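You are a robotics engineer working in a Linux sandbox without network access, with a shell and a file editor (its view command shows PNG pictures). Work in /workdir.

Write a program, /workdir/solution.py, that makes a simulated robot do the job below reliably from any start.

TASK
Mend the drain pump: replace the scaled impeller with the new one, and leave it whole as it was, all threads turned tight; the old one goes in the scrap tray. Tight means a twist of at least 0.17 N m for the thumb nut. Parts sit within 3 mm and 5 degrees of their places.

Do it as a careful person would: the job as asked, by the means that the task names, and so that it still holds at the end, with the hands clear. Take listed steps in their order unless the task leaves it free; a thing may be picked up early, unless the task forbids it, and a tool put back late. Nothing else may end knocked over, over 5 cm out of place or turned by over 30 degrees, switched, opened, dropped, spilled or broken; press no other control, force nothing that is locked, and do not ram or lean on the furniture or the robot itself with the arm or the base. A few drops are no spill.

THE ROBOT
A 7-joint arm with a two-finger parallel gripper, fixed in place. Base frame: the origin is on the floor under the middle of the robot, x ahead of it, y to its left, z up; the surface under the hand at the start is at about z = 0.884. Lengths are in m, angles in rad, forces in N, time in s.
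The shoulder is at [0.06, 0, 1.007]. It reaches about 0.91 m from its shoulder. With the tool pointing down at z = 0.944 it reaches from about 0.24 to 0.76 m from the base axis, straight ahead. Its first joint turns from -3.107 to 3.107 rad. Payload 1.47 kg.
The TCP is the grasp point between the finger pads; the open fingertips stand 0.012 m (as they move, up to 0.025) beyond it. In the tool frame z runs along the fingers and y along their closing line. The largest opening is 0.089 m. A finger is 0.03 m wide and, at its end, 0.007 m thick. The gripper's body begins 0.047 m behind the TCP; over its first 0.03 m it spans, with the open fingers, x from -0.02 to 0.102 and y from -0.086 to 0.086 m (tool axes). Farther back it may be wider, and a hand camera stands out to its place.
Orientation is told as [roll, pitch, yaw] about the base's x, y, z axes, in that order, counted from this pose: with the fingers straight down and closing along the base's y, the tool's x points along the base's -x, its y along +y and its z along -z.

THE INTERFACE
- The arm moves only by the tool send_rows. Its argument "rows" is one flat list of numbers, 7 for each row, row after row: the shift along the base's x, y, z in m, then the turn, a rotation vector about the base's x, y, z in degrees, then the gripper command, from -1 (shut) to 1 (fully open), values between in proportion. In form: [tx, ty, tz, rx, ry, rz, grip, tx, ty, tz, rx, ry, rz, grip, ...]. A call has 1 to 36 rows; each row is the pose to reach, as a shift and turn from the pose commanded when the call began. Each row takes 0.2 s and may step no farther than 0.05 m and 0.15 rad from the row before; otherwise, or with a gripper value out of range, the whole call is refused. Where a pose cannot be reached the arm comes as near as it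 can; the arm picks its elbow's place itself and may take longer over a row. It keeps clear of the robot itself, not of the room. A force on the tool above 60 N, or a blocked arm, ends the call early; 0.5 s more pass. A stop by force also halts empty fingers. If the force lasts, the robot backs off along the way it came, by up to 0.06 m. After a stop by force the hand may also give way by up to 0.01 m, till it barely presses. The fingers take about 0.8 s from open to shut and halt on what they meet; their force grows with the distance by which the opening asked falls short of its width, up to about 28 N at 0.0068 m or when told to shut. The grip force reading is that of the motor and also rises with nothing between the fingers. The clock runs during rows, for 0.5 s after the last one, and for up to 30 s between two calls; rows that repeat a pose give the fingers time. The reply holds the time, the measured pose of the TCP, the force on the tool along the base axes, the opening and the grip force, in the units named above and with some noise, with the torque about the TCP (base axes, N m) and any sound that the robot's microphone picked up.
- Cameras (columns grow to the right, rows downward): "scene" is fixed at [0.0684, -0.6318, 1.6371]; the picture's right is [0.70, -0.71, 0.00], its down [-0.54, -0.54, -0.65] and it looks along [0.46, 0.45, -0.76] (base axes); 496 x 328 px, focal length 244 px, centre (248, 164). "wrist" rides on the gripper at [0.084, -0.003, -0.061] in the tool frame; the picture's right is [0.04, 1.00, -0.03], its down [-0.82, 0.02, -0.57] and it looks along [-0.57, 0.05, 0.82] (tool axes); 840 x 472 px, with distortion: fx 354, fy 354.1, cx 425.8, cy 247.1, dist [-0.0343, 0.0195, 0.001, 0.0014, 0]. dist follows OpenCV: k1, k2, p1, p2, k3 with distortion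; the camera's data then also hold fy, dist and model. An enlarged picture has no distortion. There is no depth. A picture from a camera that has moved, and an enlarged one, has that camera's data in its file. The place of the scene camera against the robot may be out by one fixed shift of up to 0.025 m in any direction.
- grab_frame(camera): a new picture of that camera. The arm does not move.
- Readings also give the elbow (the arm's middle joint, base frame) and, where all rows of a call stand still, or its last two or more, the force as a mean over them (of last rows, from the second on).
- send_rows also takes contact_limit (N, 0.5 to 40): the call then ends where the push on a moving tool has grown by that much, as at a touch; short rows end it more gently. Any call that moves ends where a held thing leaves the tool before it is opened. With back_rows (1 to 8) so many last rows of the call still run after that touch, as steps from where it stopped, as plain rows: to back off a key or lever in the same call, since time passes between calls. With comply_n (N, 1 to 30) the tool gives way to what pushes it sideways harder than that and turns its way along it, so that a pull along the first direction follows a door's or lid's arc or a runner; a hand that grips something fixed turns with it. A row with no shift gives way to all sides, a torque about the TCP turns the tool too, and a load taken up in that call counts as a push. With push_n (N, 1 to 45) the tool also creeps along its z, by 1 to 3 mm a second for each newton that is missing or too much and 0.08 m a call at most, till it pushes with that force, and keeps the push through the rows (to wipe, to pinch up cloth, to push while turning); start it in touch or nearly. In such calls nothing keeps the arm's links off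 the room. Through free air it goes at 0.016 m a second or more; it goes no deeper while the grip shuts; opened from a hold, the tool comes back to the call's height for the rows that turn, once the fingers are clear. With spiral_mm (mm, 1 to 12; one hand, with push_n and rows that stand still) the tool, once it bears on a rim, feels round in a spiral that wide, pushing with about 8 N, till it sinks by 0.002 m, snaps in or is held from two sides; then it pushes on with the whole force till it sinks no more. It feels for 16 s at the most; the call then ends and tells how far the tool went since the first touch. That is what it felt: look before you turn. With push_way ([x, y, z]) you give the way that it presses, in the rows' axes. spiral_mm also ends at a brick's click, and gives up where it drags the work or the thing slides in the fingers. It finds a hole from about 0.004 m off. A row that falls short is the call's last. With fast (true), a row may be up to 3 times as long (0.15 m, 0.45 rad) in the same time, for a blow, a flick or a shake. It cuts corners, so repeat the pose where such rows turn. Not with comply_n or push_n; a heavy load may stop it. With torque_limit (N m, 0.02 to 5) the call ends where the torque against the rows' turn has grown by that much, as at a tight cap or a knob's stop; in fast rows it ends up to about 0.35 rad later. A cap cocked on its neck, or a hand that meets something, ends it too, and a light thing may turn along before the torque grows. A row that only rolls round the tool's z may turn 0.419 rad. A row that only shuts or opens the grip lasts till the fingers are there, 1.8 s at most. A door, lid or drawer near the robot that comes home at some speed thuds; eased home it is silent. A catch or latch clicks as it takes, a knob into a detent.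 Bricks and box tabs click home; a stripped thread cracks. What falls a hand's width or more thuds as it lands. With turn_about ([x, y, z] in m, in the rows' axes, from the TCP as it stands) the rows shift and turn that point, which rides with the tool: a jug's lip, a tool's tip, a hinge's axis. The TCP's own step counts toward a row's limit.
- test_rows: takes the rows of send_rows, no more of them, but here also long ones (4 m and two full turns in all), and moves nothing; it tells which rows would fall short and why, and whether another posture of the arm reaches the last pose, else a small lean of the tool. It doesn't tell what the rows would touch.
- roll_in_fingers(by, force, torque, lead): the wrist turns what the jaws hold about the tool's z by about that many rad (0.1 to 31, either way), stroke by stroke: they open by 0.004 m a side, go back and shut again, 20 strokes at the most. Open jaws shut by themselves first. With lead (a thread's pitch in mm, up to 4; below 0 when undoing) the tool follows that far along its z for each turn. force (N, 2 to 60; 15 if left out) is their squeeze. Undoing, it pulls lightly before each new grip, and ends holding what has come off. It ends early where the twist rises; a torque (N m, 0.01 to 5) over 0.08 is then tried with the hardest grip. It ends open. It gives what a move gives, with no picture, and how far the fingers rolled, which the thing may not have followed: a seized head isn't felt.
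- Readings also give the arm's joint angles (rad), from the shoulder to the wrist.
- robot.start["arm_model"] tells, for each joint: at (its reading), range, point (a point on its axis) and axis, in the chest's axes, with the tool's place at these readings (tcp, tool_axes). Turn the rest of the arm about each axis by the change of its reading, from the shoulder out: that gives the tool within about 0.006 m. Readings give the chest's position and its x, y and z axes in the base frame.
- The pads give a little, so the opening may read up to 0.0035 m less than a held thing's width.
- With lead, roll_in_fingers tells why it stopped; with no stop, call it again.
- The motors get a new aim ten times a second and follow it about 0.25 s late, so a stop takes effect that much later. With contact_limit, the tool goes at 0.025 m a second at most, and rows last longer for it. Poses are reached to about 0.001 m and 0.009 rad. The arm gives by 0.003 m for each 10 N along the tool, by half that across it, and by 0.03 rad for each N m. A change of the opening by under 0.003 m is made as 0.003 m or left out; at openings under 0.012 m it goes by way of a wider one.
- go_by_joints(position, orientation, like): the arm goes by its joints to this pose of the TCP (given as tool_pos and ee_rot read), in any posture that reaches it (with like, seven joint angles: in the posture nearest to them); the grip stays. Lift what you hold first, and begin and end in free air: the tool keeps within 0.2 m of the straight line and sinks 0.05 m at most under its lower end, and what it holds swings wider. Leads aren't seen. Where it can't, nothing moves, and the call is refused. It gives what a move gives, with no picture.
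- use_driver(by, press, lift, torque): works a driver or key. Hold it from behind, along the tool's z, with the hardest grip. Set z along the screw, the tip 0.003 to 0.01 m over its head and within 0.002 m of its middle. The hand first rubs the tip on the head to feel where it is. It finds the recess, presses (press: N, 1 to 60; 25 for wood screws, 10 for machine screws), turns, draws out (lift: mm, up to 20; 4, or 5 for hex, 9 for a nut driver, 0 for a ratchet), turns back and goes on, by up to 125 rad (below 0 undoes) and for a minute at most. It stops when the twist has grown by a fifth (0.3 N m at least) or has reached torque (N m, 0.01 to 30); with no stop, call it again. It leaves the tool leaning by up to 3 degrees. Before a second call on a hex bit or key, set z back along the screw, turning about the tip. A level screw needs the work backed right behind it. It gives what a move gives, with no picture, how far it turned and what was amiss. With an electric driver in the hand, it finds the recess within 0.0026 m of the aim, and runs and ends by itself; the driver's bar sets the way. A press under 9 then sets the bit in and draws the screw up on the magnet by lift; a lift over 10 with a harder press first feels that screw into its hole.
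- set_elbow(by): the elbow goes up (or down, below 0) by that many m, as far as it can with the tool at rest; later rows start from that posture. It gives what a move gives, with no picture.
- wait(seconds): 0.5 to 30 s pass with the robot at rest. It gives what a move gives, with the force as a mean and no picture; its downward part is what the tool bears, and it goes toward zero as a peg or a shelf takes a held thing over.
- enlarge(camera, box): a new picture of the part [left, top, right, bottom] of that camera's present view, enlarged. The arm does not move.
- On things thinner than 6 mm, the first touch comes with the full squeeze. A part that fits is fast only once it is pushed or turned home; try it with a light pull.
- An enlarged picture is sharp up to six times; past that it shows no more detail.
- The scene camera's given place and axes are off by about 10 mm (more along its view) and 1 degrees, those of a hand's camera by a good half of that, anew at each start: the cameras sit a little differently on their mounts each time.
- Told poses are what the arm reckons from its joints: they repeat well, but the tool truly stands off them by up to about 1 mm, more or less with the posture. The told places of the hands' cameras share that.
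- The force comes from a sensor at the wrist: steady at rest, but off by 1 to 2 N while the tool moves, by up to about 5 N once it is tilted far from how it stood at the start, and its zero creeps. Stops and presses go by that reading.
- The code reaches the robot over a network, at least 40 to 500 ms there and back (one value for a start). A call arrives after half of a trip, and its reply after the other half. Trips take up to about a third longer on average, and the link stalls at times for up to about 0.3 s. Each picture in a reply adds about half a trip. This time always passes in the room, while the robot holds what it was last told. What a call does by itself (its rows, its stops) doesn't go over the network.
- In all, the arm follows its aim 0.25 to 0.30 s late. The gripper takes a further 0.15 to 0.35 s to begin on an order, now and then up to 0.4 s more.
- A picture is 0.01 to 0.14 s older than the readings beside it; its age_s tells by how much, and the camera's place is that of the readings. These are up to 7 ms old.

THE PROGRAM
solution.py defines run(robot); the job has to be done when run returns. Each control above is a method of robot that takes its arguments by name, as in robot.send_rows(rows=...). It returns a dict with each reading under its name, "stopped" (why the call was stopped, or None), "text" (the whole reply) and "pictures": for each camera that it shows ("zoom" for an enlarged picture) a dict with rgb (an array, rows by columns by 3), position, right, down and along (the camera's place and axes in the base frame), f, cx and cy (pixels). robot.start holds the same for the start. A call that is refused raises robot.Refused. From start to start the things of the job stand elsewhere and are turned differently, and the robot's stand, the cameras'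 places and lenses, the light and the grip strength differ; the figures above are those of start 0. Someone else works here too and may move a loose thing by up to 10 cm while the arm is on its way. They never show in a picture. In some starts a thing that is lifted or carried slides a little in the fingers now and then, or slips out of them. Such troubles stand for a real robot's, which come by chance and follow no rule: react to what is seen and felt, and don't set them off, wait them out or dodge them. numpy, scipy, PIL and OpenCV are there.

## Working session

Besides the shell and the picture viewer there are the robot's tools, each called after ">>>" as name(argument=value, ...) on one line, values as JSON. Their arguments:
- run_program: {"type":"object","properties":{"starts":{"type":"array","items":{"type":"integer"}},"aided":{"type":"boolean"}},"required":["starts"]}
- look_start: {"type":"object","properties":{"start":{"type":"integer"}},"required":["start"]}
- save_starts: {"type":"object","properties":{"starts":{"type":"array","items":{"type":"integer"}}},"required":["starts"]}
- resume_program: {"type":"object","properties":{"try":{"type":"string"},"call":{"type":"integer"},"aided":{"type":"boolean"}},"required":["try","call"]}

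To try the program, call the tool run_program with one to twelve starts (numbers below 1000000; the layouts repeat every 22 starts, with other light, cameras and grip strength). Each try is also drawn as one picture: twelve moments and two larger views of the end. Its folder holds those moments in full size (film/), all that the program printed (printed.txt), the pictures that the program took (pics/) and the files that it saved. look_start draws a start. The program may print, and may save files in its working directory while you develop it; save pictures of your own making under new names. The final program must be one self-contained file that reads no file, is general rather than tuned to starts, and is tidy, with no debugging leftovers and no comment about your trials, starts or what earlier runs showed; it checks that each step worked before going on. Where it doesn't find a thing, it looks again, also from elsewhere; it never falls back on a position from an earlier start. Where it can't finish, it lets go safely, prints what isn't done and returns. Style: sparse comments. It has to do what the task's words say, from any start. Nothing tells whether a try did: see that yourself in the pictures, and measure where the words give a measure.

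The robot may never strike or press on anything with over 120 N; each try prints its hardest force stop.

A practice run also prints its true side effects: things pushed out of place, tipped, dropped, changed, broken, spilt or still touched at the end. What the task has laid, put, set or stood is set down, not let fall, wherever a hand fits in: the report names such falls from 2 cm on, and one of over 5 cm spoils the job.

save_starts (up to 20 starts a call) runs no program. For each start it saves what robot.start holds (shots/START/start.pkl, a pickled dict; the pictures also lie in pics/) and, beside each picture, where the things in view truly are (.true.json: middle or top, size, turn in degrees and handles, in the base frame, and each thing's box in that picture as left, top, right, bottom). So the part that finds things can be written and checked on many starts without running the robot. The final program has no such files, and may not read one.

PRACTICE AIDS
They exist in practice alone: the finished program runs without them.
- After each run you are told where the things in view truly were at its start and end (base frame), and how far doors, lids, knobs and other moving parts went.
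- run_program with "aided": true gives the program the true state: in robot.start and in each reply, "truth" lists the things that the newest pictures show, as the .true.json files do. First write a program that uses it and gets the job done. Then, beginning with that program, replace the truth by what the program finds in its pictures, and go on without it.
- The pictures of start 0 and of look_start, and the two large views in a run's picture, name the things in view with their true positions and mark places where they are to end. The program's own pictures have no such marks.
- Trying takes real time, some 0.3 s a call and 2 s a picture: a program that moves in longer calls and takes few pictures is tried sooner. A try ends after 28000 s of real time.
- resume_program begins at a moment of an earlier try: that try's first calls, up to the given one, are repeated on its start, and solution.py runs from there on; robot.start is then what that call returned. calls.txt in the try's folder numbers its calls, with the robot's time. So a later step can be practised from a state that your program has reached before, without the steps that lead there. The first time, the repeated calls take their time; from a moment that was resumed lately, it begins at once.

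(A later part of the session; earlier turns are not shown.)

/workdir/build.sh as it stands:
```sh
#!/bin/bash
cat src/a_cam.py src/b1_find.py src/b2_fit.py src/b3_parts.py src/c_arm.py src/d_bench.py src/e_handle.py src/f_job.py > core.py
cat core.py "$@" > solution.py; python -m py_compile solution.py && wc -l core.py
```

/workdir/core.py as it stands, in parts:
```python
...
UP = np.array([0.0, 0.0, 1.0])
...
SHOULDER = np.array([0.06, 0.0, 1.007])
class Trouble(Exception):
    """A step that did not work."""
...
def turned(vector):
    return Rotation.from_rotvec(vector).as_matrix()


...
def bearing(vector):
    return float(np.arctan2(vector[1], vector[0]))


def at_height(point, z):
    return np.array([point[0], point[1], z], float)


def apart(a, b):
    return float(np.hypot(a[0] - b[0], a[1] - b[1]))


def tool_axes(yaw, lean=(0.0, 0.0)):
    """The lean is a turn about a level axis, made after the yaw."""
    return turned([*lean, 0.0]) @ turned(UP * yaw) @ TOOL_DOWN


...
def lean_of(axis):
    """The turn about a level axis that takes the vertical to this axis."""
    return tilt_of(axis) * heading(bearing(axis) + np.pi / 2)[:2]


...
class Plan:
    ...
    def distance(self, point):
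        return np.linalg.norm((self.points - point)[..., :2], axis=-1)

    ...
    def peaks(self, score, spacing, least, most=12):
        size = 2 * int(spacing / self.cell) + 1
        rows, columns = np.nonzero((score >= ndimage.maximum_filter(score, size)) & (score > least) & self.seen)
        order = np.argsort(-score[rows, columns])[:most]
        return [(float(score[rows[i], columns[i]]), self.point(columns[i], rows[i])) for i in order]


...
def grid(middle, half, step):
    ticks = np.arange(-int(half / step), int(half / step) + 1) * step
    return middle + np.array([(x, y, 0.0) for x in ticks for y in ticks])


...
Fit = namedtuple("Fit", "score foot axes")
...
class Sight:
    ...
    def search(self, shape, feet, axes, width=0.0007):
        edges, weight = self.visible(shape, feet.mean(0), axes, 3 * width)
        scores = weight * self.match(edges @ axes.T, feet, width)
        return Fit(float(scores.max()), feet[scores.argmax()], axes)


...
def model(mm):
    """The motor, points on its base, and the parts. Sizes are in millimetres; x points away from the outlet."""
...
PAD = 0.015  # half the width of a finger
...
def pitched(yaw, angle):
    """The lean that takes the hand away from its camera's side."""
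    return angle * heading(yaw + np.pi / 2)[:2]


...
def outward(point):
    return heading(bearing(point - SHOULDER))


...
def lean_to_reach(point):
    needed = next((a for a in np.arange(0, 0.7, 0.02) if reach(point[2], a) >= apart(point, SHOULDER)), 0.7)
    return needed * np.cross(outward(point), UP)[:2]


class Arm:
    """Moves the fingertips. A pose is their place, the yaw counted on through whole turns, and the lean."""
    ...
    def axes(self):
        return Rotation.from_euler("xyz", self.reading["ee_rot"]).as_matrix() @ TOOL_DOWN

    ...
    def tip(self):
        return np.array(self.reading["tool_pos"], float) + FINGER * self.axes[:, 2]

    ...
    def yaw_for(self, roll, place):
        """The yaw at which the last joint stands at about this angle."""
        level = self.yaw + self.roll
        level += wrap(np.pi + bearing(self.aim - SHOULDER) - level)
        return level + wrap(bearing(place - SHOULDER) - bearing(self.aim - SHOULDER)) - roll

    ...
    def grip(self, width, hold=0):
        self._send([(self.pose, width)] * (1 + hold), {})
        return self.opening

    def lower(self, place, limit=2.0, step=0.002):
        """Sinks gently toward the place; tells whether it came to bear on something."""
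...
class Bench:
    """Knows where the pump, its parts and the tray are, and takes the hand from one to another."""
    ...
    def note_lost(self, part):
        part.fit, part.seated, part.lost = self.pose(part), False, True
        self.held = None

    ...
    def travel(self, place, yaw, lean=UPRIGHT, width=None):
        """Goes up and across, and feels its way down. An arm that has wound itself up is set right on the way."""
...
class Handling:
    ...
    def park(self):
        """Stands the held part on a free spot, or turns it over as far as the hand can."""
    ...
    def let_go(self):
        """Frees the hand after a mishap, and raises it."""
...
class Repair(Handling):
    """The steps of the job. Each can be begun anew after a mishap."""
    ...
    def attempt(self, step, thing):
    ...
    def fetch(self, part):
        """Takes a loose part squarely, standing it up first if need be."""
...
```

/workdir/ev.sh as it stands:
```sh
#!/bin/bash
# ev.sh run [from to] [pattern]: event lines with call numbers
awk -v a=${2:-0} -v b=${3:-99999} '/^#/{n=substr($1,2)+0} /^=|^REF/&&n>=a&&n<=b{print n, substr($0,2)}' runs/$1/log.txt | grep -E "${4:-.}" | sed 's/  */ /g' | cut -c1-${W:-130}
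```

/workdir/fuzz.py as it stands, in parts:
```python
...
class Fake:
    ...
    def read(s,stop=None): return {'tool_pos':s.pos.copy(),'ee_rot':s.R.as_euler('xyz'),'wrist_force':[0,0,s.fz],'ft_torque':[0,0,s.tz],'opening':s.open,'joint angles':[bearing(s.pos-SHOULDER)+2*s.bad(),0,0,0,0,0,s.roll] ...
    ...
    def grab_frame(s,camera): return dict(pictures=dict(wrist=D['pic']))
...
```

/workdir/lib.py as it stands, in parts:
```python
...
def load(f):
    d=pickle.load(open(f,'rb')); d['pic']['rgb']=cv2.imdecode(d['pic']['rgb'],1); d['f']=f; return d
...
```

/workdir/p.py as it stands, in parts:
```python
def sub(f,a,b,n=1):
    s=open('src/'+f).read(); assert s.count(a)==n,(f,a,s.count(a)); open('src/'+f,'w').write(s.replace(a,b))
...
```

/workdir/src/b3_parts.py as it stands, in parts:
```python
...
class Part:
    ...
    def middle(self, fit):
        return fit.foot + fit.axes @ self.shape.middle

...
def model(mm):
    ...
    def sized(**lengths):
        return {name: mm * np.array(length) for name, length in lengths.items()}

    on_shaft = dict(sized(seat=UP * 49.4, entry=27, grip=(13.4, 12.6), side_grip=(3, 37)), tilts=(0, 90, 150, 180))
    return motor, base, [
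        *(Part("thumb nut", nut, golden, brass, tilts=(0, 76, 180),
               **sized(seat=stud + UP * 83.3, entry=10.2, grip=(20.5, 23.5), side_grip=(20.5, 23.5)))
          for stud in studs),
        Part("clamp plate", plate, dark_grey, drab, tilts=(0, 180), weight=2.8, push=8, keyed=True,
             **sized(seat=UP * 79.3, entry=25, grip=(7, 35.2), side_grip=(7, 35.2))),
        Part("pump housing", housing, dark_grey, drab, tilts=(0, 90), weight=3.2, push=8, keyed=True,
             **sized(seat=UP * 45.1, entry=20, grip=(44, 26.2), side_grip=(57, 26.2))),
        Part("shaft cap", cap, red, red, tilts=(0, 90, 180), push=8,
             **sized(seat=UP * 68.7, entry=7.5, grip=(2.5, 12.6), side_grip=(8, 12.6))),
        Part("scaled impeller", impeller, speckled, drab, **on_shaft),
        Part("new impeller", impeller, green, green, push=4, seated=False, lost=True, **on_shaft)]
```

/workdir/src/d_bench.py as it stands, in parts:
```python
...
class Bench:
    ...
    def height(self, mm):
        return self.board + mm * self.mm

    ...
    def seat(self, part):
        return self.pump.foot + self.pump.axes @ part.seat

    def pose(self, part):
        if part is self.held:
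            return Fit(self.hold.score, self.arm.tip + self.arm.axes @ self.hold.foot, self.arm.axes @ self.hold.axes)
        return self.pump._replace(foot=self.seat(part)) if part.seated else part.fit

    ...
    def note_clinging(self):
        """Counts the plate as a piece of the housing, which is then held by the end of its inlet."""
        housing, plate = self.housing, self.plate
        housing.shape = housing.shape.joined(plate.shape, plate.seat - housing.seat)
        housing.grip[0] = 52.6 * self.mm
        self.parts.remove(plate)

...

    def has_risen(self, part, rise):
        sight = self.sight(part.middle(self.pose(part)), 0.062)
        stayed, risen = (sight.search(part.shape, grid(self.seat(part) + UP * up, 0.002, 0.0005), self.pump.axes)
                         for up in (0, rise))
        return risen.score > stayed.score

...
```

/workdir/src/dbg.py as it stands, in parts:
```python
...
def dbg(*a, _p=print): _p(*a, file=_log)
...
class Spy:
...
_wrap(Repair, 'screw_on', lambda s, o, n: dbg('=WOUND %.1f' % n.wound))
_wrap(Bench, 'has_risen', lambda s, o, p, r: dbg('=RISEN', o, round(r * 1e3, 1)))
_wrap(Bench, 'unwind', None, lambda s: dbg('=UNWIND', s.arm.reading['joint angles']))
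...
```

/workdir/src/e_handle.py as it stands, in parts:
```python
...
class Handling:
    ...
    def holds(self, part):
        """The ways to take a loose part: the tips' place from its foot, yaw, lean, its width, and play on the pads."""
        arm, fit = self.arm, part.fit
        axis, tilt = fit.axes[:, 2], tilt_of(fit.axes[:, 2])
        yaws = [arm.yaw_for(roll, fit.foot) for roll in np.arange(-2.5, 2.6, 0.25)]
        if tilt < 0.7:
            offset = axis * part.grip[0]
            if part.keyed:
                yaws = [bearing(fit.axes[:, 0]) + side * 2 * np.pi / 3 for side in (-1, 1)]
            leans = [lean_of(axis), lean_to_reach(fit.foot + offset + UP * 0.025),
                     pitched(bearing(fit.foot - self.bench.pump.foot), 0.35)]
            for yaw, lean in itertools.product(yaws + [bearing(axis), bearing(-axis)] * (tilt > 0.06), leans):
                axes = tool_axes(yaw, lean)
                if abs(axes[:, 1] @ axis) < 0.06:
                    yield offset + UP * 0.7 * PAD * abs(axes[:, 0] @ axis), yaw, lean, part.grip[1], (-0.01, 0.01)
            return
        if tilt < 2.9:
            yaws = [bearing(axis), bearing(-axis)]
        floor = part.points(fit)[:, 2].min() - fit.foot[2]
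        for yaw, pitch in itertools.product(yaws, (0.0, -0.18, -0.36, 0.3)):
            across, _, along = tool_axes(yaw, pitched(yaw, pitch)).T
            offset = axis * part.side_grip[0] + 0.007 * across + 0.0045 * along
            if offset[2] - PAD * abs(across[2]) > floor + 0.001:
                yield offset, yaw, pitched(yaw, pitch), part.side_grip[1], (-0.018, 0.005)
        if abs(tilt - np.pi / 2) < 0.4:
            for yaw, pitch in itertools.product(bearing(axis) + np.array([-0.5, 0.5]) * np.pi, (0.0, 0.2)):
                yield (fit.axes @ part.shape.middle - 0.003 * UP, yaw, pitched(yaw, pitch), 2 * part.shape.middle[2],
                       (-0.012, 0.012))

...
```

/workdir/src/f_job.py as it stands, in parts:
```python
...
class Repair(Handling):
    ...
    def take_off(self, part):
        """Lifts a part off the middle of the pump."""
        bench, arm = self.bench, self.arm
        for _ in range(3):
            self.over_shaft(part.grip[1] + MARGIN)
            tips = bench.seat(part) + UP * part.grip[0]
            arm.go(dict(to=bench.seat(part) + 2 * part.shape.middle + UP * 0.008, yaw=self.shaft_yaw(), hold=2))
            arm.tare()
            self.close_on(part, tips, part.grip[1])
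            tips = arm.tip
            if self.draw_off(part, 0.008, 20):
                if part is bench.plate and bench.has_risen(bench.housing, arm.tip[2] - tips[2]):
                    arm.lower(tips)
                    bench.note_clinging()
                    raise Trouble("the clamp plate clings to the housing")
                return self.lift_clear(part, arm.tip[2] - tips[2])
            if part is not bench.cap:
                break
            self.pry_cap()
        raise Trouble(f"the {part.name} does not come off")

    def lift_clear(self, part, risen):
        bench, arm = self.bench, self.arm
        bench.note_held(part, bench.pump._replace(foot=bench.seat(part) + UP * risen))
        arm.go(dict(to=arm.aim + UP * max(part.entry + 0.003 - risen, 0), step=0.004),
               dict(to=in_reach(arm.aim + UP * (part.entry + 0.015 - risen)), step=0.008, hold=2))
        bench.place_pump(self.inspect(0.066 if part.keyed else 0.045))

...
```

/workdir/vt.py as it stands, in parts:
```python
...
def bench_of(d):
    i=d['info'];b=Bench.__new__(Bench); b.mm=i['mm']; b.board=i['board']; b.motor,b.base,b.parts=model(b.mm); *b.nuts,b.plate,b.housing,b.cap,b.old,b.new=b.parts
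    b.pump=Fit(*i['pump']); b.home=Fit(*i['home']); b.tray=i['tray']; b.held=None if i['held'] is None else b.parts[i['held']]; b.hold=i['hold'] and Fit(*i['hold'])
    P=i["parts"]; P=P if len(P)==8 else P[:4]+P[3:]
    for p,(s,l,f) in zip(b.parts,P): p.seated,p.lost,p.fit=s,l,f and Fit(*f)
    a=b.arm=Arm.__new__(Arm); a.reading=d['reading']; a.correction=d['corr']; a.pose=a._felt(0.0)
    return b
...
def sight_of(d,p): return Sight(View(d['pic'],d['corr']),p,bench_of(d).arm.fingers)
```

```bash
cd /workdir && python - <<'EOF'
from p import sub, between
sub('b3_parts.py','weight=2.8, push=8','weight=7, push=8')
sub('b3_parts.py','weight=3.2, push=8','weight=7, push=8')
sub('d_bench.py','''    def has_risen(self, part, rise):
        sight = self.sight(part.middle(self.pose(part)), 0.062)
        stayed, risen = (sight.search(part.shape, grid(self.seat(part) + UP * up, 0.002, 0.0005), self.pump.axes)
                         for up in (0, rise))
''','''    def has_risen(self, shape, foot, rise):
        sight = self.sight(at_height(foot, self.height(70)), 0.066)
        stayed, risen = (sight.search(shape, grid(foot + UP * up, 0.002, 0.0005), self.pump.axes) for up in (0, rise))
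''')
sub('f_job.py','''                if part is bench.plate and bench.has_risen(bench.housing, arm.tip[2] - tips[2]):
                    arm.lower(tips)
                    bench.note_clinging()
                    raise Trouble("the clamp plate clings to the housing")
                return self.lift_clear(part, arm.tip[2] - tips[2])
''','''                rise = arm.tip[2] - tips[2]
                if part is bench.plate and bench.has_risen(bench.housing.shape, bench.seat(bench.housing), rise):
                    arm.lower(tips)
                    bench.note_clinging()
                    raise Trouble("the clamp plate clings to the housing")
                if -arm.push < 1 or not bench.has_risen(bench.motor, bench.pump.foot, rise):
                    return self.lift_clear(part, rise)
                arm.lower(tips)
''')
sub('e_handle.py','''        if tilt < 0.7:
            offset = axis * part.grip[0]
            if part.keyed:
                yaws = [bearing(fit.axes[:, 0]) + side * 2 * np.pi / 3 for side in (-1, 1)]
            leans = [lean_of(axis), lean_to_reach(fit.foot + offset + UP * 0.025),
                     pitched(bearing(fit.foot - self.bench.pump.foot), 0.35)]
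            for yaw, lean in itertools.product(yaws + [bearing(axis), bearing(-axis)] * (tilt > 0.06), leans):
''','''        stretch = lean_to_reach(fit.foot + axis * part.grip[0] + UP * 0.03)
        far_yaws = [bearing(side * axis @ turned([*stretch, 0.0])) for side in (-1, 1) if stretch.any()]
        if tilt < 0.7:
            offset = axis * part.grip[0]
            if part.keyed:
                yaws = [bearing(fit.axes[:, 0]) + side * 2 * np.pi / 3 for side in (-1, 1)]
            yaws += far_yaws + [bearing(axis), bearing(-axis)] * (tilt > 0.06)
            leans = lean_of(axis), stretch, pitched(bearing(fit.foot - self.bench.pump.foot), 0.35)
            for yaw, lean in itertools.product(yaws, leans):
''')
sub('e_handle.py','''        if abs(tilt - np.pi / 2) < 0.4:
''','''        for yaw in far_yaws:
            across, closing, along = tool_axes(yaw, stretch).T
            offset, width = axis * part.side_grip[0], part.side_grip[1]
            depth = offset[2] - floor - PAD * abs(across[2]) - (width / 2 + 0.011) * abs(closing[2])
            yield offset + along * np.clip(depth, 0.002, 0.0045), yaw, stretch, width, (-0.006, 0.006)
        if abs(tilt - np.pi / 2) < 0.4:
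''')
sub('dbg.py',"lambda s, o, p, r: dbg('=RISEN'","lambda s, o, p, f, r: dbg('=RISEN'")
EOF
./build.sh; cat t_tilt.py | head -30; cat src/x_drop.py
```

```text
1839 core.py
from vt import *
import re
from multiprocessing import Pool
cv2.setNumThreads(1)
def one(r):
    L=open(r+'/log.txt').read(); out=[]
    if '=STEP tighten' not in L: return out
    seg=L[L.index('=STEP screw_on'):]; k=seg.index('=STEP tighten')
    ns=[int(x) for x in re.findall(r'#(\d+) enlarge check_pump<over_nut',seg[:k])][:7]+[int(x) for x in re.findall(r'#(\d+) enlarge check_pump<over_nut',seg[k:])][:2]
    for n in ns:
        d=load('%s/v%04d.pkl'%(r,n)); b=bench_of(d); s=sight_of(d,at_height(b.pump.foot,b.height(80)))
        fit=b.pump._replace(foot=b.seat(b.plate)); res=[]
        for nut in b.nuts[:1]:
            way=unit(at_height(b.seat(nut)-b.pump.foot,0)); pivot=fit.foot+way*0.026
            for a in (0,.02,.04,.06):
                R=turned(a*np.cross(UP,way)); f=s.search(b.plate.shape,grid(pivot+R@(fit.foot-pivot),.002,.0005),R@fit.axes); res.append(refine(s,b.plate.shape,f,LEVEL,UP).score)
        out.append((r[9+5:],n,round(float(b.pump.score),2),np.round(res,2)))
    return out
if __name__=='__main__':
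    R=sum(Pool(2).map(one,sorted(glob.glob('runs/025*')+glob.glob('runs/031*'))),[]); pickle.dump(R,open('tilt.pkl','wb'))
    print(len(R),np.bincount([x[3].argmax() for x in R]))
    for x in R:
        if x[0]=='212' or x[3].argmax()>0: print(*x)

_T = dict(left=None, rng=None)
_attempt, _send0, _steps = Repair.attempt, Arm._send, Repair.steps
def _attempt1(self, step, thing):
    rng = _T['rng'] = _T['rng'] or np.random.default_rng(int(self.bench.board * 1e7) + SEED)
    _T.update(rep=self, left=None)
    if isinstance(thing, Part) and step.__name__ != 'seek' and rng.random() < CHANCE:
        _T['left'] = rng.uniform(0.008, 0.03) if rng.random() < 0.45 else rng.uniform(0.03, 0.18)
    if step.__name__ in ('refit', '_screw') and not thing.seated and not thing.lost and rng.random() < (0.9 if thing.keyed else 0.3):
        thing.fit = thing.fit._replace(foot=thing.fit.foot + 0.08 * heading(rng.random() * 7)); thing.lost = True; dbg('=DROP (moved)', thing.name)
    return _attempt(self, step, thing)
def _send1(self, steps, options):
    rep = _T.get('rep')
    if _T['left'] is not None and rep.bench.held and 'contact_limit' not in options and 'torque_limit' not in options:
        here = self.aim
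        for k, (pose, width) in enumerate(steps):
            _T['left'] -= np.linalg.norm(pose[:3] - here); here = pose[:3]
            if _T['left'] < 0 and k < 26:
                _T['left'] = None; b = rep.bench
                dbg('=DROP', b.held.name, 'at [%d %d %d]' % tuple(1e3 * b.pump.axes.T @ (here - b.pump.foot)))
                steps = (steps + [steps[-1]] * 9)[:k + 9]
                _send0(self, [(p, rep.gripped + 0.008 if k <= i < k + 3 else w) for i, (p, w) in enumerate(steps)], options)
                self.reading['stopped'] = 'the held thing left the tool'
                return False
    return _send0(self, steps, options)
def _screw(self, nut):
    self.draw_near()
    if nut.lost: self.bench.seek(nut)
    if not nut.seated: self.start_nut(nut)
Repair.attempt, Arm._send = _attempt1, _send1
SEED, CHANCE, SHORT = 2, 0.3, True
if SHORT: Repair.screw_on, Repair.steps = _screw, lambda self: _steps(self)[:-2]
print = lambda *a: dbg('=PRINT', str(a[0])[:90]) if not a[0].startswith('Trying') else None
```

```bash
cd /workdir && cat > t_rise.py <<'EOF'
from vt import *
import re
for r in sorted(glob.glob('runs/025*')+glob.glob('runs/03[12]*')):
    L=open(r+'/log.txt').read()
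    for n in re.findall(r'#(\d+) enlarge has_risen',L)[:1]:
        try: d=load('%s/v%04d.pkl'%(r,int(n)))
        except FileNotFoundError: continue
        b=bench_of(d); s=sight_of(d,at_height(b.pump.foot,b.height(70)))
        print(r[-3:],*['%.2f'%s.search(b.motor,grid(b.pump.foot+UP*u,.002,.0005),b.pump.axes).score for u in (-.007,0,.007)],end=' | ')
EOF
python t_rise.py
cat > src/x_res.py <<'EOF'

def run(robot):
    S = {'corr': [-0.001731, -0.008699, 0.010681, -0.004634, -0.004254, -0.007835], 'white': [204.0, 188.0, 196.0], 'mm': 0.000988663568112604, 'board': 0.8909098061827444, 'foot': [0.5247, -0.3974, 0.89091], 'yaw': -0.9}
    spy = Spy(robot); spy.start = dict(robot.start, pictures=robot.grab_frame(camera="wrist")["pictures"])
    arm = Arm(spy); arm.correction, arm.white = np.array(S['corr']), np.array(S['white']); arm.width = 0.03
    b = Bench.__new__(Bench); b.arm, b.held, b.hold, b.headroom = arm, None, None, 0.014
    b.tray = b.plan = b.room = b.first_view = None
    b.mm, b.board = S['mm'], S['board']; b.motor, b.base, b.parts = model(b.mm)
    *b.nuts, b.plate, b.housing, b.cap, b.old, b.new = b.parts
    b.pump = b.home = Fit(.5, np.array(S['foot']), turned(UP * S['yaw']))
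    b.new.seated, b.new.lost = True, False
    for p, at in zip((*b.nuts, b.old), ((.54, -.43, 1.0), (.56, -.251, .89), (.31, -.328, .881), (.439, -.545, .894))):
        p.seated, p.fit = False, Fit(.6, np.array(at), np.eye(3))
    b.nuts[0].lost = True
    rep = Repair(b)
    try: rep.attempt(rep.fetch, b.nuts[0]); rep.let_go(); print('fetched')
    except Exception: print(_tb.format_exc())
EOF
./build.sh src/dbg.py src/x_res.py
```

```text
141 0.19 0.29 0.14 | 142 0.22 0.29 0.15 | 143 0.20 0.28 0.15 | 144 0.19 0.28 0.14 | 145 0.19 0.27 0.14 | 146 0.23 0.33 0.14 | 147 0.22 0.33 0.16 | 148 0.20 0.30 0.17 | 149 0.19 0.28 0.13 | 150 0.20 0.27 0.15 | 151 0.20 0.27 0.15 | 152 0.23 0.33 0.15 | 160 0.19 0.27 0.13 | 161 0.23 0.32 0.15 | 211 0.21 0.30 0.17 | 212 0.24 0.31 0.13 | 226 0.21 0.30 0.16 | 227 0.17 0.27 0.15 | 238 0.19 0.28 0.14 | 243 0.22 0.31 0.18 | 255 0.20 0.29 0.12 | 262 0.19 0.26 0.11 | 274 0.22 0.34 0.14 | 277 0.19 0.24 0.14 | 201 0.21 0.27 0.12 | 205 0.18 0.27 0.15 | 212 0.23 0.29 0.13 | 219 0.22 0.30 0.17 | 233 0.20 0.31 0.17 | 248 0.18 0.25 0.11 | 260 0.23 0.33 0.16 | 271 0.19 0.28 0.18 | 1839 core.py
```

>>> resume_program(try="035_start342", call=441, aided=true)

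```text
start 342: the program ran to its end; ended at 931 s after 48 calls; force stops 0; side effects: none; picture: runs/038_start342/film.png
truly, at the start (base frame, m): new impeller middle [0.653, -0.315, 0.899], turned 32.0 degrees; pump housing middle [0.515, -0.389, 0.964], turned -140.0 degrees; clamp plate middle [0.532, -0.408, 0.977], turned -140.0 degrees; thumb nut middle [0.551, -0.43, 0.985], turned -140.0 degrees; thumb nut middle [0.539, -0.368, 0.986], turned -148.0 degrees; thumb nut middle [0.491, -0.409, 0.986], turned -178.0 degrees; pump scrap top [0.436, -0.55, 0.894], turned 45.0 degrees
truly, at the end (base frame, m): pump housing middle [0.513, -0.383, 0.964], turned -143.0 degrees; clamp plate middle [0.529, -0.403, 0.977], turned -143.0 degrees; thumb nut middle [0.38, -0.44, 0.903], turned -114.0 degrees; thumb nut middle [0.56, -0.251, 0.903], turned 78.0 degrees; thumb nut middle [0.31, -0.328, 0.894], turned 52.0 degrees; scaled impeller middle [0.433, -0.553, 0.903], turned 133.0 degrees; pump scrap top [0.43, -0.562, 0.894], turned 36.0 degrees; scrap tray middle [0.43, -0.562, 0.902], turned 36.0 degrees; pump motor middle [0.524, -0.397, 0.936], turned -142.0 degrees; pump parts board middle [0.53, -0.382, 0.885], turned -135.0 degrees; dosing cup middle [0.519, -0.642, 0.914], turned -135.0 degrees; face flannel middle [0.186, -0.692, 0.884], its own corners [[0.196, -0.549, 0.884], [0.047, -0.678, 0.884], [0.176, -0.829, 0.884], [0.325, -0.699, 0.884]], 100% lying open; laundry soap middle [0.412, -0.79, 0.898], turned 161.0 degrees; measuring jug middle [0.602, -0.74, 0.946], turned -47.0 degrees; softener bottle middle [0.518, -0.83, 0.985], turned -137.0 degrees; pump leaflet middle [0.794, -0.519, 1.014], turned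 -137.0 degrees
truly, parts that move: peg drawer slides from 0 (shut) to 400 (open) mm: 34.2 at the start, 34.2 to 34.2 on the way, 34.2 at the end; lantern battery lid turns from 0 (shut) to 85 (open) degrees: -0 at the start, -0 to -0 on the way, -0 at the end; lantern switch turns from 0 (shut) to 60 (open) degrees: -0 at the start, -0 to -0 on the way, -0 at the end; battery drawer slides from 0 (shut) to 400 (open) mm: 75.3 at the start, 75.3 to 75.3 on the way, 75.3 at the end
fetched
```

```bash
cd /workdir && ./ev.sh 038_start342 0 99 "GRASP|CROSS|HOLD|TROUBLE" && cat > src/x_edge.py <<'EOF'

def _toss(self, part):
    b, arm = self.bench, self.arm
    self.fetch(part)
    rng = np.random.default_rng(arm.robot.n)
    out = b.plan.distance(SHOULDER)
    room = np.minimum(b.room, b.plan.distance(b.pump.foot) - 0.1)
    spots = b.plan.peaks(room * (abs(out - rng.uniform(0.72, 0.77)) < 0.008), 0.04, 0.015, 2)
    if not spots: return self.park()
    spot = spots[0] + UP * (0.045 + 0.03 * part.keyed)
    yaw = arm.yaw_for(rng.uniform(1.0, 2.6) * rng.choice([-1, 1]), spot)
    lean = lean_to_reach(spot + UP * 0.02) + rng.choice([-0.5, 0.5, 0.3, -0.3, 0]) * outward(spot)[:2]
    b.travel(spot, yaw, lean)
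    dbg('=DROP', part.name, round(apart(spot, SHOULDER), 3))
    b.note_lost(part); arm.grip(self.gripped + 0.012)
def _get(self, part):
    self.fetch(part); self.park()
def _steps(self):
    b = self.bench
    return [('seek', b.seek, b.new), *[('toss', self._toss, b.nuts[0])] * 3, ('get', self._get, b.nuts[0]), *[('toss', self._toss, b.new)] * 1, ('get', self._get, b.new)]
Repair._toss, Repair._get, Repair.steps = _toss, _get, _steps
print = lambda *a: dbg('=PRINT', str(a[0])[:90]) if not a[0].startswith('Trying') else None
EOF
./build.sh src/dbg.py src/x_edge.py
```

```text
11 CROSS thumb nut 0.63 [580.6 -569.8 889.6] y-160.3 t75.6 at [164 -74 1] true d[0 0 -2] t76
11 GRASP [-0.0182 -0.0058 0.0007] roll 1.98 [-0.2109 -0.1841] w 23.2 gap 33.2 cost 0.04 room 16.4
20 HOLD thumb nut 0.71 [-18.7 0.0 2.3] y37.8 t108.7
29 GRASP [0. 0. 0.0203] roll -2.50 [0. 0.] w 23.2 gap 33.2 cost -0.05 room 23.4
38 HOLD thumb nut 0.57 [-0.3 0.0 20.6] y-142.6 t179.2
1839 core.py
```

>>> run_program(starts=[342,300,302,304,308,310], aided=true)

```text
start 342: the program ran to its end; ended at 218 s after 109 calls; force stops 0; side effects: none; picture: runs/039_start342/film.png
truly, at the start (base frame, m): new impeller middle [0.653, -0.315, 0.899], turned 32.0 degrees; pump housing middle [0.515, -0.389, 0.964], turned -140.0 degrees; clamp plate middle [0.532, -0.408, 0.977], turned -140.0 degrees; thumb nut middle [0.551, -0.43, 0.985], turned -140.0 degrees; thumb nut middle [0.539, -0.368, 0.986], turned -148.0 degrees; thumb nut middle [0.491, -0.409, 0.986], turned -178.0 degrees; pump scrap top [0.436, -0.55, 0.894], turned 45.0 degrees
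truly, at the end (base frame, m): new impeller middle [0.653, -0.315, 0.899], turned 32.0 degrees; pump housing middle [0.511, -0.382, 0.964], turned -141.0 degrees; clamp plate middle [0.527, -0.402, 0.977], turned -141.0 degrees; thumb nut middle [0.377, -0.437, 0.903], turned 51.0 degrees; thumb nut middle [0.535, -0.362, 0.986], turned -149.0 degrees; thumb nut middle [0.486, -0.402, 0.986], turned -179.0 degrees; pump scrap top [0.436, -0.55, 0.894], turned 45.0 degrees; pump motor middle [0.522, -0.396, 0.936], turned -141.0 degrees; pump parts board middle [0.529, -0.382, 0.885], turned -135.0 degrees; scrap tray middle [0.436, -0.55, 0.902], turned 45.0 degrees
truly, parts that move: lantern battery lid turns from 0 (shut) to 85 (open) degrees: -0 at the start, -0 to -0 on the way, -0 at the end; lantern switch turns from 0 (shut) to 60 (open) degrees: -0 at the start, -0 to -0 on the way, -0 at the end

start 300: the program ran to its end; ended at 168 s after 85 calls; force stops 0; side effects: none; picture: runs/039_start300/film.png
truly, at the start (base frame, m): new impeller middle [0.538, -0.291, 0.901], turned 75.0 degrees; pump housing middle [0.496, -0.4, 0.965], turned -118.0 degrees; clamp plate middle [0.518, -0.412, 0.978], turned -118.0 degrees; thumb nut middle [0.543, -0.425, 0.986], turned 70.0 degrees; thumb nut middle [0.51, -0.373, 0.986], turned 167.0 degrees; thumb nut middle [0.481, -0.428, 0.987], turned -52.0 degrees; pump scrap top [0.444, -0.603, 0.896], turned 52.0 degrees
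truly, at the end (base frame, m): new impeller middle [0.538, -0.291, 0.901], turned 75.0 degrees; pump housing middle [0.496, -0.4, 0.965], turned -118.0 degrees; clamp plate middle [0.519, -0.412, 0.978], turned -118.0 degrees; thumb nut middle [0.326, -0.368, 0.896], turned 67.0 degrees; thumb nut middle [0.51, -0.373, 0.986], turned 167.0 degrees; thumb nut middle [0.482, -0.428, 0.987], turned -52.0 degrees; pump scrap top [0.444, -0.603, 0.896], turned 52.0 degrees; pump motor middle [0.512, -0.409, 0.938], turned -118.0 degrees; pump parts board middle [0.533, -0.418, 0.888], turned -133.0 degrees
truly, parts that move: peg drawer slides from 0 (shut) to 400 (open) mm: 0 at the start, 0 to 0 on the way, 0 at the end; lantern battery lid turns from 0 (shut) to 85 (open) degrees: -0 at the start, -0 to -0 on the way, -0 at the end; battery drawer slides from 0 (shut) to 400 (open) mm: 0 at the start, 0 to 0 on the way, 0 at the end

start 302: the program ran to its end; ended at 189 s after 93 calls; force stops 0; side effects: none; picture: runs/039_start302/film.png
truly, at the start (base frame, m): new impeller middle [0.613, -0.17, 0.895], turned 137.0 degrees; pump housing middle [0.525, -0.312, 0.962], turned -111.0 degrees; clamp plate middle [0.55, -0.321, 0.975], turned -111.0 degrees; thumb nut middle [0.578, -0.332, 0.984], turned -111.0 degrees; thumb nut middle [0.536, -0.281, 0.984], turned 103.0 degrees; thumb nut middle [0.513, -0.342, 0.984], turned -111.0 degrees; pump scrap top [0.469, -0.519, 0.889], turned -127.0 degrees; pump motor middle [0.542, -0.318, 0.933], turned -111.0 degrees; pump parts board middle [0.539, -0.328, 0.881], turned -127.0 degrees
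truly, at the end (base frame, m): new impeller middle [0.613, -0.17, 0.895], turned 137.0 degrees; pump housing middle [0.525, -0.312, 0.962], turned -111.0 degrees; clamp plate middle [0.55, -0.321, 0.975], turned -111.0 degrees; thumb nut middle [0.334, -0.292, 0.89], turned 118.0 degrees; thumb nut middle [0.536, -0.281, 0.984], turned 103.0 degrees; thumb nut middle [0.513, -0.342, 0.984], turned -111.0 degrees; pump scrap top [0.469, -0.519, 0.889], turned -127.0 degrees; pump motor middle [0.542, -0.318, 0.933], turned -111.0 degrees; pump parts board middle [0.539, -0.328, 0.881], turned -127.0 degrees
truly, parts that move: lantern switch turns from 0 (shut) to 60 (open) degrees: -0 at the start, -0 to -0 on the way, -0 at the end; lantern battery lid turns from 0 (shut) to 85 (open) degrees: -0 at the start, -0 to -0 on the way, -0 at the end

start 304: the program ran to its end; ended at 214 s after 93 calls; force stops 0; side effects: none; picture: runs/039_start304/film.png
truly, at the start (base frame, m): new impeller middle [0.587, -0.306, 0.893], turned 126.0 degrees; pump housing middle [0.473, -0.369, 0.959], turned -127.0 degrees; clamp plate middle [0.494, -0.385, 0.972], turned -127.0 degrees; thumb nut middle [0.518, -0.402, 0.981], turned -127.0 degrees; thumb nut middle [0.492, -0.343, 0.982], turned 171.0 degrees; thumb nut middle [0.454, -0.394, 0.982], turned -126.0 degrees; pump scrap top [0.416, -0.595, 0.888], turned 48.0 degrees
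truly, at the end (base frame, m): new impeller middle [0.587, -0.306, 0.893], turned 126.0 degrees; pump housing middle [0.474, -0.369, 0.959], turned -127.0 degrees; clamp plate middle [0.495, -0.385, 0.972], turned -127.0 degrees; thumb nut middle [0.528, -0.236, 0.897], turned 130.0 degrees; thumb nut middle [0.493, -0.343, 0.982], turned 171.0 degrees; thumb nut middle [0.454, -0.395, 0.982], turned -126.0 degrees; pump scrap top [0.416, -0.595, 0.888], turned 48.0 degrees; pump motor middle [0.488, -0.38, 0.931], turned -127.0 degrees; pump parts board middle [0.491, -0.396, 0.879], turned -127.0 degrees
truly, parts that move: lantern battery lid turns from 0 (shut) to 85 (open) degrees: -0 at the start, -0 to -0 on the way, -0 at the end

start 308: the program ran to its end; ended at 143 s after 77 calls; force stops 0; side effects: none; picture: runs/039_start308/film.png
truly, at the start (base frame, m): new impeller middle [0.531, -0.337, 0.902], turned 22.0 degrees; pump housing middle [0.411, -0.401, 0.967], turned -128.0 degrees; clamp plate middle [0.432, -0.417, 0.981], turned -128.0 degrees; thumb nut middle [0.455, -0.435, 0.99], turned 60.0 degrees; thumb nut middle [0.431, -0.376, 0.989], turned -128.0 degrees; thumb nut middle [0.391, -0.427, 0.989], turned -128.0 degrees; pump scrap top [0.355, -0.587, 0.897], turned 45.0 degrees
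truly, at the end (base frame, m): new impeller middle [0.531, -0.337, 0.902], turned 22.0 degrees; pump housing middle [0.411, -0.402, 0.967], turned -128.0 degrees; clamp plate middle [0.432, -0.418, 0.981], turned -128.0 degrees; thumb nut middle [0.48, -0.273, 0.906], turned 140.0 degrees; thumb nut middle [0.431, -0.376, 0.989], turned -128.0 degrees; thumb nut middle [0.392, -0.427, 0.989], turned -128.0 degrees; pump scrap top [0.355, -0.587, 0.897], turned 45.0 degrees; pump motor middle [0.426, -0.413, 0.939], turned -128.0 degrees; pump parts board middle [0.445, -0.419, 0.888], turned -135.0 degrees
truly, parts that move: lantern switch turns from 0 (shut) to 60 (open) degrees: -0 at the start, -0 to -0 on the way, -0 at the end; lantern battery lid turns from 0 (shut) to 85 (open) degrees: -0 at the start, -0 to -0 on the way, -0 at the end

start 310: the program ran to its end; ended at 194 s after 97 calls; force stops 0; side effects: none; picture: runs/039_start310/film.png
truly, at the start (base frame, m): new impeller middle [0.436, -0.494, 0.901], turned 153.0 degrees; pump housing middle [0.274, -0.492, 0.966], turned -154.0 degrees; clamp plate middle [0.286, -0.515, 0.979], turned -154.0 degrees; thumb nut middle [0.299, -0.542, 0.988], turned -38.0 degrees; thumb nut middle [0.303, -0.478, 0.988], turned -154.0 degrees; thumb nut middle [0.245, -0.506, 0.988], turned -154.0 degrees; pump scrap top [0.153, -0.685, 0.895], turned 120.0 degrees; pump motor middle [0.282, -0.509, 0.938], turned -154.0 degrees; pump parts board middle [0.275, -0.53, 0.887], turned -149.0 degrees
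truly, at the end (base frame, m): new impeller middle [0.436, -0.494, 0.901], turned 153.0 degrees; pump housing middle [0.274, -0.493, 0.966], turned -154.0 degrees; clamp plate middle [0.286, -0.516, 0.979], turned -154.0 degrees; thumb nut middle [0.4, -0.418, 0.904], turned 144.0 degrees; thumb nut middle [0.303, -0.478, 0.988], turned -154.0 degrees; thumb nut middle [0.246, -0.507, 0.988], turned -154.0 degrees; pump scrap top [0.153, -0.685, 0.895], turned 120.0 degrees; pump motor middle [0.282, -0.509, 0.938], turned -154.0 degrees; pump parts board middle [0.275, -0.53, 0.887], turned -149.0 degrees
truly, parts that move: lantern battery lid turns from 0 (shut) to 85 (open) degrees: -0 at the start, -0 to -0 on the way, -0 at the end; lantern switch turns from 0 (shut) to 60 (open) degrees: -0 at the start, -0 to -0 on the way, -0 at the end
```

```bash
cd /workdir; ./ev.sh 039_start308 0 999 "PRINT|TROUBLE|CRASH|STEP"; ./ev.sh 039_start342 0 999 "PRINT|TROUBLE|CRASH|STEP"
```

```text
17 STEP seek new impeller
25 STEP _toss thumb nut
66 PRINT Giving up: setting an array element with a sequence. The requested array has an inhomogene
17 STEP seek new impeller
26 STEP _toss thumb nut
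99 PRINT Giving up: setting an array element with a sequence. The requested array has an inhomogene
```

```bash
cd /workdir && sed -i 's/spot = spots\[0\] + UP/spot = spots[0][1] + UP/' src/x_edge.py && ./build.sh src/dbg.py src/x_edge.py
```

```text
1839 core.py
```

>>> run_program(starts=[342,300,302,304,308,310], aided=true)

```text
start 342: the program ran to its end; ended at 1034 s after 492 calls; force stops 0; side effects: none; picture: runs/040_start342/film.png
truly, at the start (base frame, m): new impeller middle [0.653, -0.315, 0.899], turned 32.0 degrees; pump housing middle [0.515, -0.389, 0.964], turned -140.0 degrees; clamp plate middle [0.532, -0.408, 0.977], turned -140.0 degrees; thumb nut middle [0.551, -0.43, 0.985], turned -140.0 degrees; thumb nut middle [0.539, -0.368, 0.986], turned -148.0 degrees; thumb nut middle [0.491, -0.409, 0.986], turned -178.0 degrees; pump scrap top [0.436, -0.55, 0.894], turned 45.0 degrees
truly, at the end (base frame, m): new impeller middle [0.375, -0.434, 0.899], turned -133.0 degrees; pump housing middle [0.51, -0.383, 0.964], turned -140.0 degrees; clamp plate middle [0.526, -0.402, 0.977], turned -140.0 degrees; thumb nut middle [0.575, -0.257, 0.903], turned -65.0 degrees; thumb nut middle [0.534, -0.362, 0.986], turned -148.0 degrees; thumb nut middle [0.486, -0.403, 0.986], turned -178.0 degrees; pump scrap top [0.436, -0.55, 0.894], turned 45.0 degrees; pump motor middle [0.522, -0.396, 0.936], turned -140.0 degrees; pump parts board middle [0.529, -0.382, 0.885], turned -135.0 degrees; scrap tray middle [0.436, -0.55, 0.902], turned 45.0 degrees
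truly, parts that move: lantern battery lid turns from 0 (shut) to 85 (open) degrees: -0 at the start, -0 to -0 on the way, -0 at the end; lantern switch turns from 0 (shut) to 60 (open) degrees: -0 at the start, -0 to -0 on the way, -0 at the end

start 300: the program ran to its end; ended at 937 s after 438 calls; force stops 0; side effects: none; picture: runs/040_start300/film.png
truly, at the start (base frame, m): new impeller middle [0.538, -0.291, 0.901], turned 75.0 degrees; pump housing middle [0.496, -0.4, 0.965], turned -118.0 degrees; clamp plate middle [0.518, -0.412, 0.978], turned -118.0 degrees; thumb nut middle [0.543, -0.425, 0.986], turned 70.0 degrees; thumb nut middle [0.51, -0.373, 0.986], turned 167.0 degrees; thumb nut middle [0.481, -0.428, 0.987], turned -52.0 degrees; pump scrap top [0.444, -0.603, 0.896], turned 52.0 degrees
truly, at the end (base frame, m): new impeller middle [0.308, -0.376, 0.893], turned 73.0 degrees; pump housing middle [0.496, -0.4, 0.965], turned -118.0 degrees; clamp plate middle [0.518, -0.412, 0.978], turned -118.0 degrees; thumb nut middle [0.381, -0.48, 0.905], turned 172.0 degrees; thumb nut middle [0.51, -0.373, 0.986], turned 167.0 degrees; thumb nut middle [0.481, -0.428, 0.987], turned -52.0 degrees; pump scrap top [0.444, -0.603, 0.896], turned 52.0 degrees; pump motor middle [0.512, -0.409, 0.938], turned -118.0 degrees; pump parts board middle [0.533, -0.418, 0.888], turned -133.0 degrees
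truly, parts that move: peg drawer slides from 0 (shut) to 400 (open) mm: 0 at the start, 0 to 0 on the way, 0 at the end; lantern battery lid turns from 0 (shut) to 85 (open) degrees: -0 at the start, -0 to -0 on the way, -0 at the end; battery drawer slides from 0 (shut) to 400 (open) mm: 0 at the start, 0 to 0 on the way, 0 at the end; battery tester test button slides from 0 (shut) to 3 (open) mm: -0 at the start, -0 to -0 on the way, -0 at the end; lantern switch turns from 0 (shut) to 60 (open) degrees: -0 at the start, -0 to -0 on the way, -0 at the end

start 302: the program ran to its end; ended at 809 s after 387 calls; force stops 0; side effects: none; picture: runs/040_start302/film.png
truly, at the start (base frame, m): new impeller middle [0.613, -0.17, 0.895], turned 137.0 degrees; pump housing middle [0.525, -0.312, 0.962], turned -111.0 degrees; clamp plate middle [0.55, -0.321, 0.975], turned -111.0 degrees; thumb nut middle [0.578, -0.332, 0.984], turned -111.0 degrees; thumb nut middle [0.536, -0.281, 0.984], turned 103.0 degrees; thumb nut middle [0.513, -0.342, 0.984], turned -111.0 degrees; pump scrap top [0.469, -0.519, 0.889], turned -127.0 degrees; pump motor middle [0.542, -0.318, 0.933], turned -111.0 degrees; pump parts board middle [0.539, -0.328, 0.881], turned -127.0 degrees
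truly, at the end (base frame, m): new impeller middle [0.412, -0.399, 0.895], turned -35.0 degrees; pump housing middle [0.524, -0.312, 0.962], turned -111.0 degrees; clamp plate middle [0.549, -0.321, 0.975], turned -111.0 degrees; thumb nut middle [0.31, -0.325, 0.89], turned 106.0 degrees; thumb nut middle [0.536, -0.281, 0.984], turned 103.0 degrees; thumb nut middle [0.513, -0.342, 0.984], turned -111.0 degrees; pump scrap top [0.469, -0.519, 0.889], turned -127.0 degrees; pump motor middle [0.542, -0.318, 0.933], turned -111.0 degrees; pump parts board middle [0.539, -0.328, 0.881], turned -127.0 degrees
truly, parts that move: lantern switch turns from 0 (shut) to 60 (open) degrees: -0 at the start, -0 to -0 on the way, -0 at the end; lantern battery lid turns from 0 (shut) to 85 (open) degrees: -0 at the start, -0 to -0 on the way, -0 at the end

start 304: the program ran to its end; ended at 1082 s after 429 calls; force stops 0; side effects: none; picture: runs/040_start304/film.png
truly, at the start (base frame, m): new impeller middle [0.587, -0.306, 0.893], turned 126.0 degrees; pump housing middle [0.473, -0.369, 0.959], turned -127.0 degrees; clamp plate middle [0.494, -0.385, 0.972], turned -127.0 degrees; thumb nut middle [0.518, -0.402, 0.981], turned -127.0 degrees; thumb nut middle [0.492, -0.343, 0.982], turned 171.0 degrees; thumb nut middle [0.454, -0.394, 0.982], turned -126.0 degrees; pump scrap top [0.416, -0.595, 0.888], turned 48.0 degrees
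truly, at the end (base frame, m): new impeller middle [0.361, -0.463, 0.893], turned 141.0 degrees; pump housing middle [0.473, -0.369, 0.959], turned -127.0 degrees; clamp plate middle [0.494, -0.385, 0.972], turned -127.0 degrees; thumb nut middle [0.28, -0.352, 0.889], turned 160.0 degrees; thumb nut middle [0.493, -0.343, 0.982], turned 171.0 degrees; thumb nut middle [0.454, -0.395, 0.982], turned -126.0 degrees; pump scrap top [0.416, -0.595, 0.888], turned 48.0 degrees; pump motor middle [0.488, -0.38, 0.931], turned -127.0 degrees; pump parts board middle [0.491, -0.396, 0.879], turned -127.0 degrees
truly, parts that move: lantern battery lid turns from 0 (shut) to 85 (open) degrees: -0 at the start, -0 to -0 on the way, -0 at the end; lantern switch turns from 0 (shut) to 60 (open) degrees: -0 at the start, -0 to -0 on the way, -0 at the end; charger switch turns from 0 (shut) to 60 (open) degrees: -0 at the start, -0 to -0 on the way, -0 at the end; battery tester test button slides from 0 (shut) to 3 (open) mm: -0 at the start, -0 to -0 on the way, -0 at the end; contact spring slides from 0 (shut) to 3 (open) mm: -0 at the start, -0 to -0 on the way, -0 at the end

start 308: the program ran to its end; ended at 1172 s after 578 calls; force stops 0; side effects: none; picture: runs/040_start308/film.png
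truly, at the start (base frame, m): new impeller middle [0.531, -0.337, 0.902], turned 22.0 degrees; pump housing middle [0.411, -0.401, 0.967], turned -128.0 degrees; clamp plate middle [0.432, -0.417, 0.981], turned -128.0 degrees; thumb nut middle [0.455, -0.435, 0.99], turned 60.0 degrees; thumb nut middle [0.431, -0.376, 0.989], turned -128.0 degrees; thumb nut middle [0.391, -0.427, 0.989], turned -128.0 degrees; pump scrap top [0.355, -0.587, 0.897], turned 45.0 degrees
truly, at the end (base frame, m): new impeller middle [0.314, -0.742, 0.893], turned 96.0 degrees; pump housing middle [0.411, -0.402, 0.967], turned -128.0 degrees; clamp plate middle [0.432, -0.418, 0.981], turned -128.0 degrees; thumb nut middle [0.48, -0.274, 0.906], turned -115.0 degrees; thumb nut middle [0.431, -0.376, 0.989], turned -128.0 degrees; thumb nut middle [0.392, -0.427, 0.989], turned -128.0 degrees; pump scrap top [0.355, -0.587, 0.897], turned 45.0 degrees; pump motor middle [0.426, -0.413, 0.939], turned -128.0 degrees; pump parts board middle [0.445, -0.419, 0.888], turned -135.0 degrees
truly, parts that move: lantern switch turns from 0 (shut) to 60 (open) degrees: -0 at the start, -0 to -0 on the way, -0 at the end; lantern battery lid turns from 0 (shut) to 85 (open) degrees: -0 at the start, -0 to -0 on the way, -0 at the end

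start 310: the program ran to its end; ended at 567 s after 304 calls; force stops 0; side effects: none; picture: runs/040_start310/film.png
truly, at the start (base frame, m): new impeller middle [0.436, -0.494, 0.901], turned 153.0 degrees; pump housing middle [0.274, -0.492, 0.966], turned -154.0 degrees; clamp plate middle [0.286, -0.515, 0.979], turned -154.0 degrees; thumb nut middle [0.299, -0.542, 0.988], turned -38.0 degrees; thumb nut middle [0.303, -0.478, 0.988], turned -154.0 degrees; thumb nut middle [0.245, -0.506, 0.988], turned -154.0 degrees; pump scrap top [0.153, -0.685, 0.895], turned 120.0 degrees; pump motor middle [0.282, -0.509, 0.938], turned -154.0 degrees; pump parts board middle [0.275, -0.53, 0.887], turned -149.0 degrees
truly, at the end (base frame, m): new impeller middle [0.436, -0.494, 0.901], turned 153.0 degrees; pump housing middle [0.274, -0.492, 0.966], turned -153.0 degrees; clamp plate middle [0.285, -0.515, 0.979], turned -153.0 degrees; thumb nut middle [0.111, -0.655, 0.901], turned -113.0 degrees; thumb nut middle [0.302, -0.477, 0.988], turned -153.0 degrees; thumb nut middle [0.245, -0.507, 0.988], turned -153.0 degrees; pump scrap top [0.167, -0.713, 0.895], turned 114.0 degrees; pump motor middle [0.282, -0.509, 0.938], turned -153.0 degrees; pump parts board middle [0.275, -0.53, 0.887], turned -149.0 degrees
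truly, parts that move: lantern battery lid turns from 0 (shut) to 85 (open) degrees: -0 at the start, -0 to -0 on the way, -0 at the end; lantern switch turns from 0 (shut) to 60 (open) degrees: -0 at the start, -0 to -0 on the way, -0 at the end; battery tester test button slides from 0 (shut) to 3 (open) mm: -0 at the start, -0 to -0 on the way, -0 at the end
```

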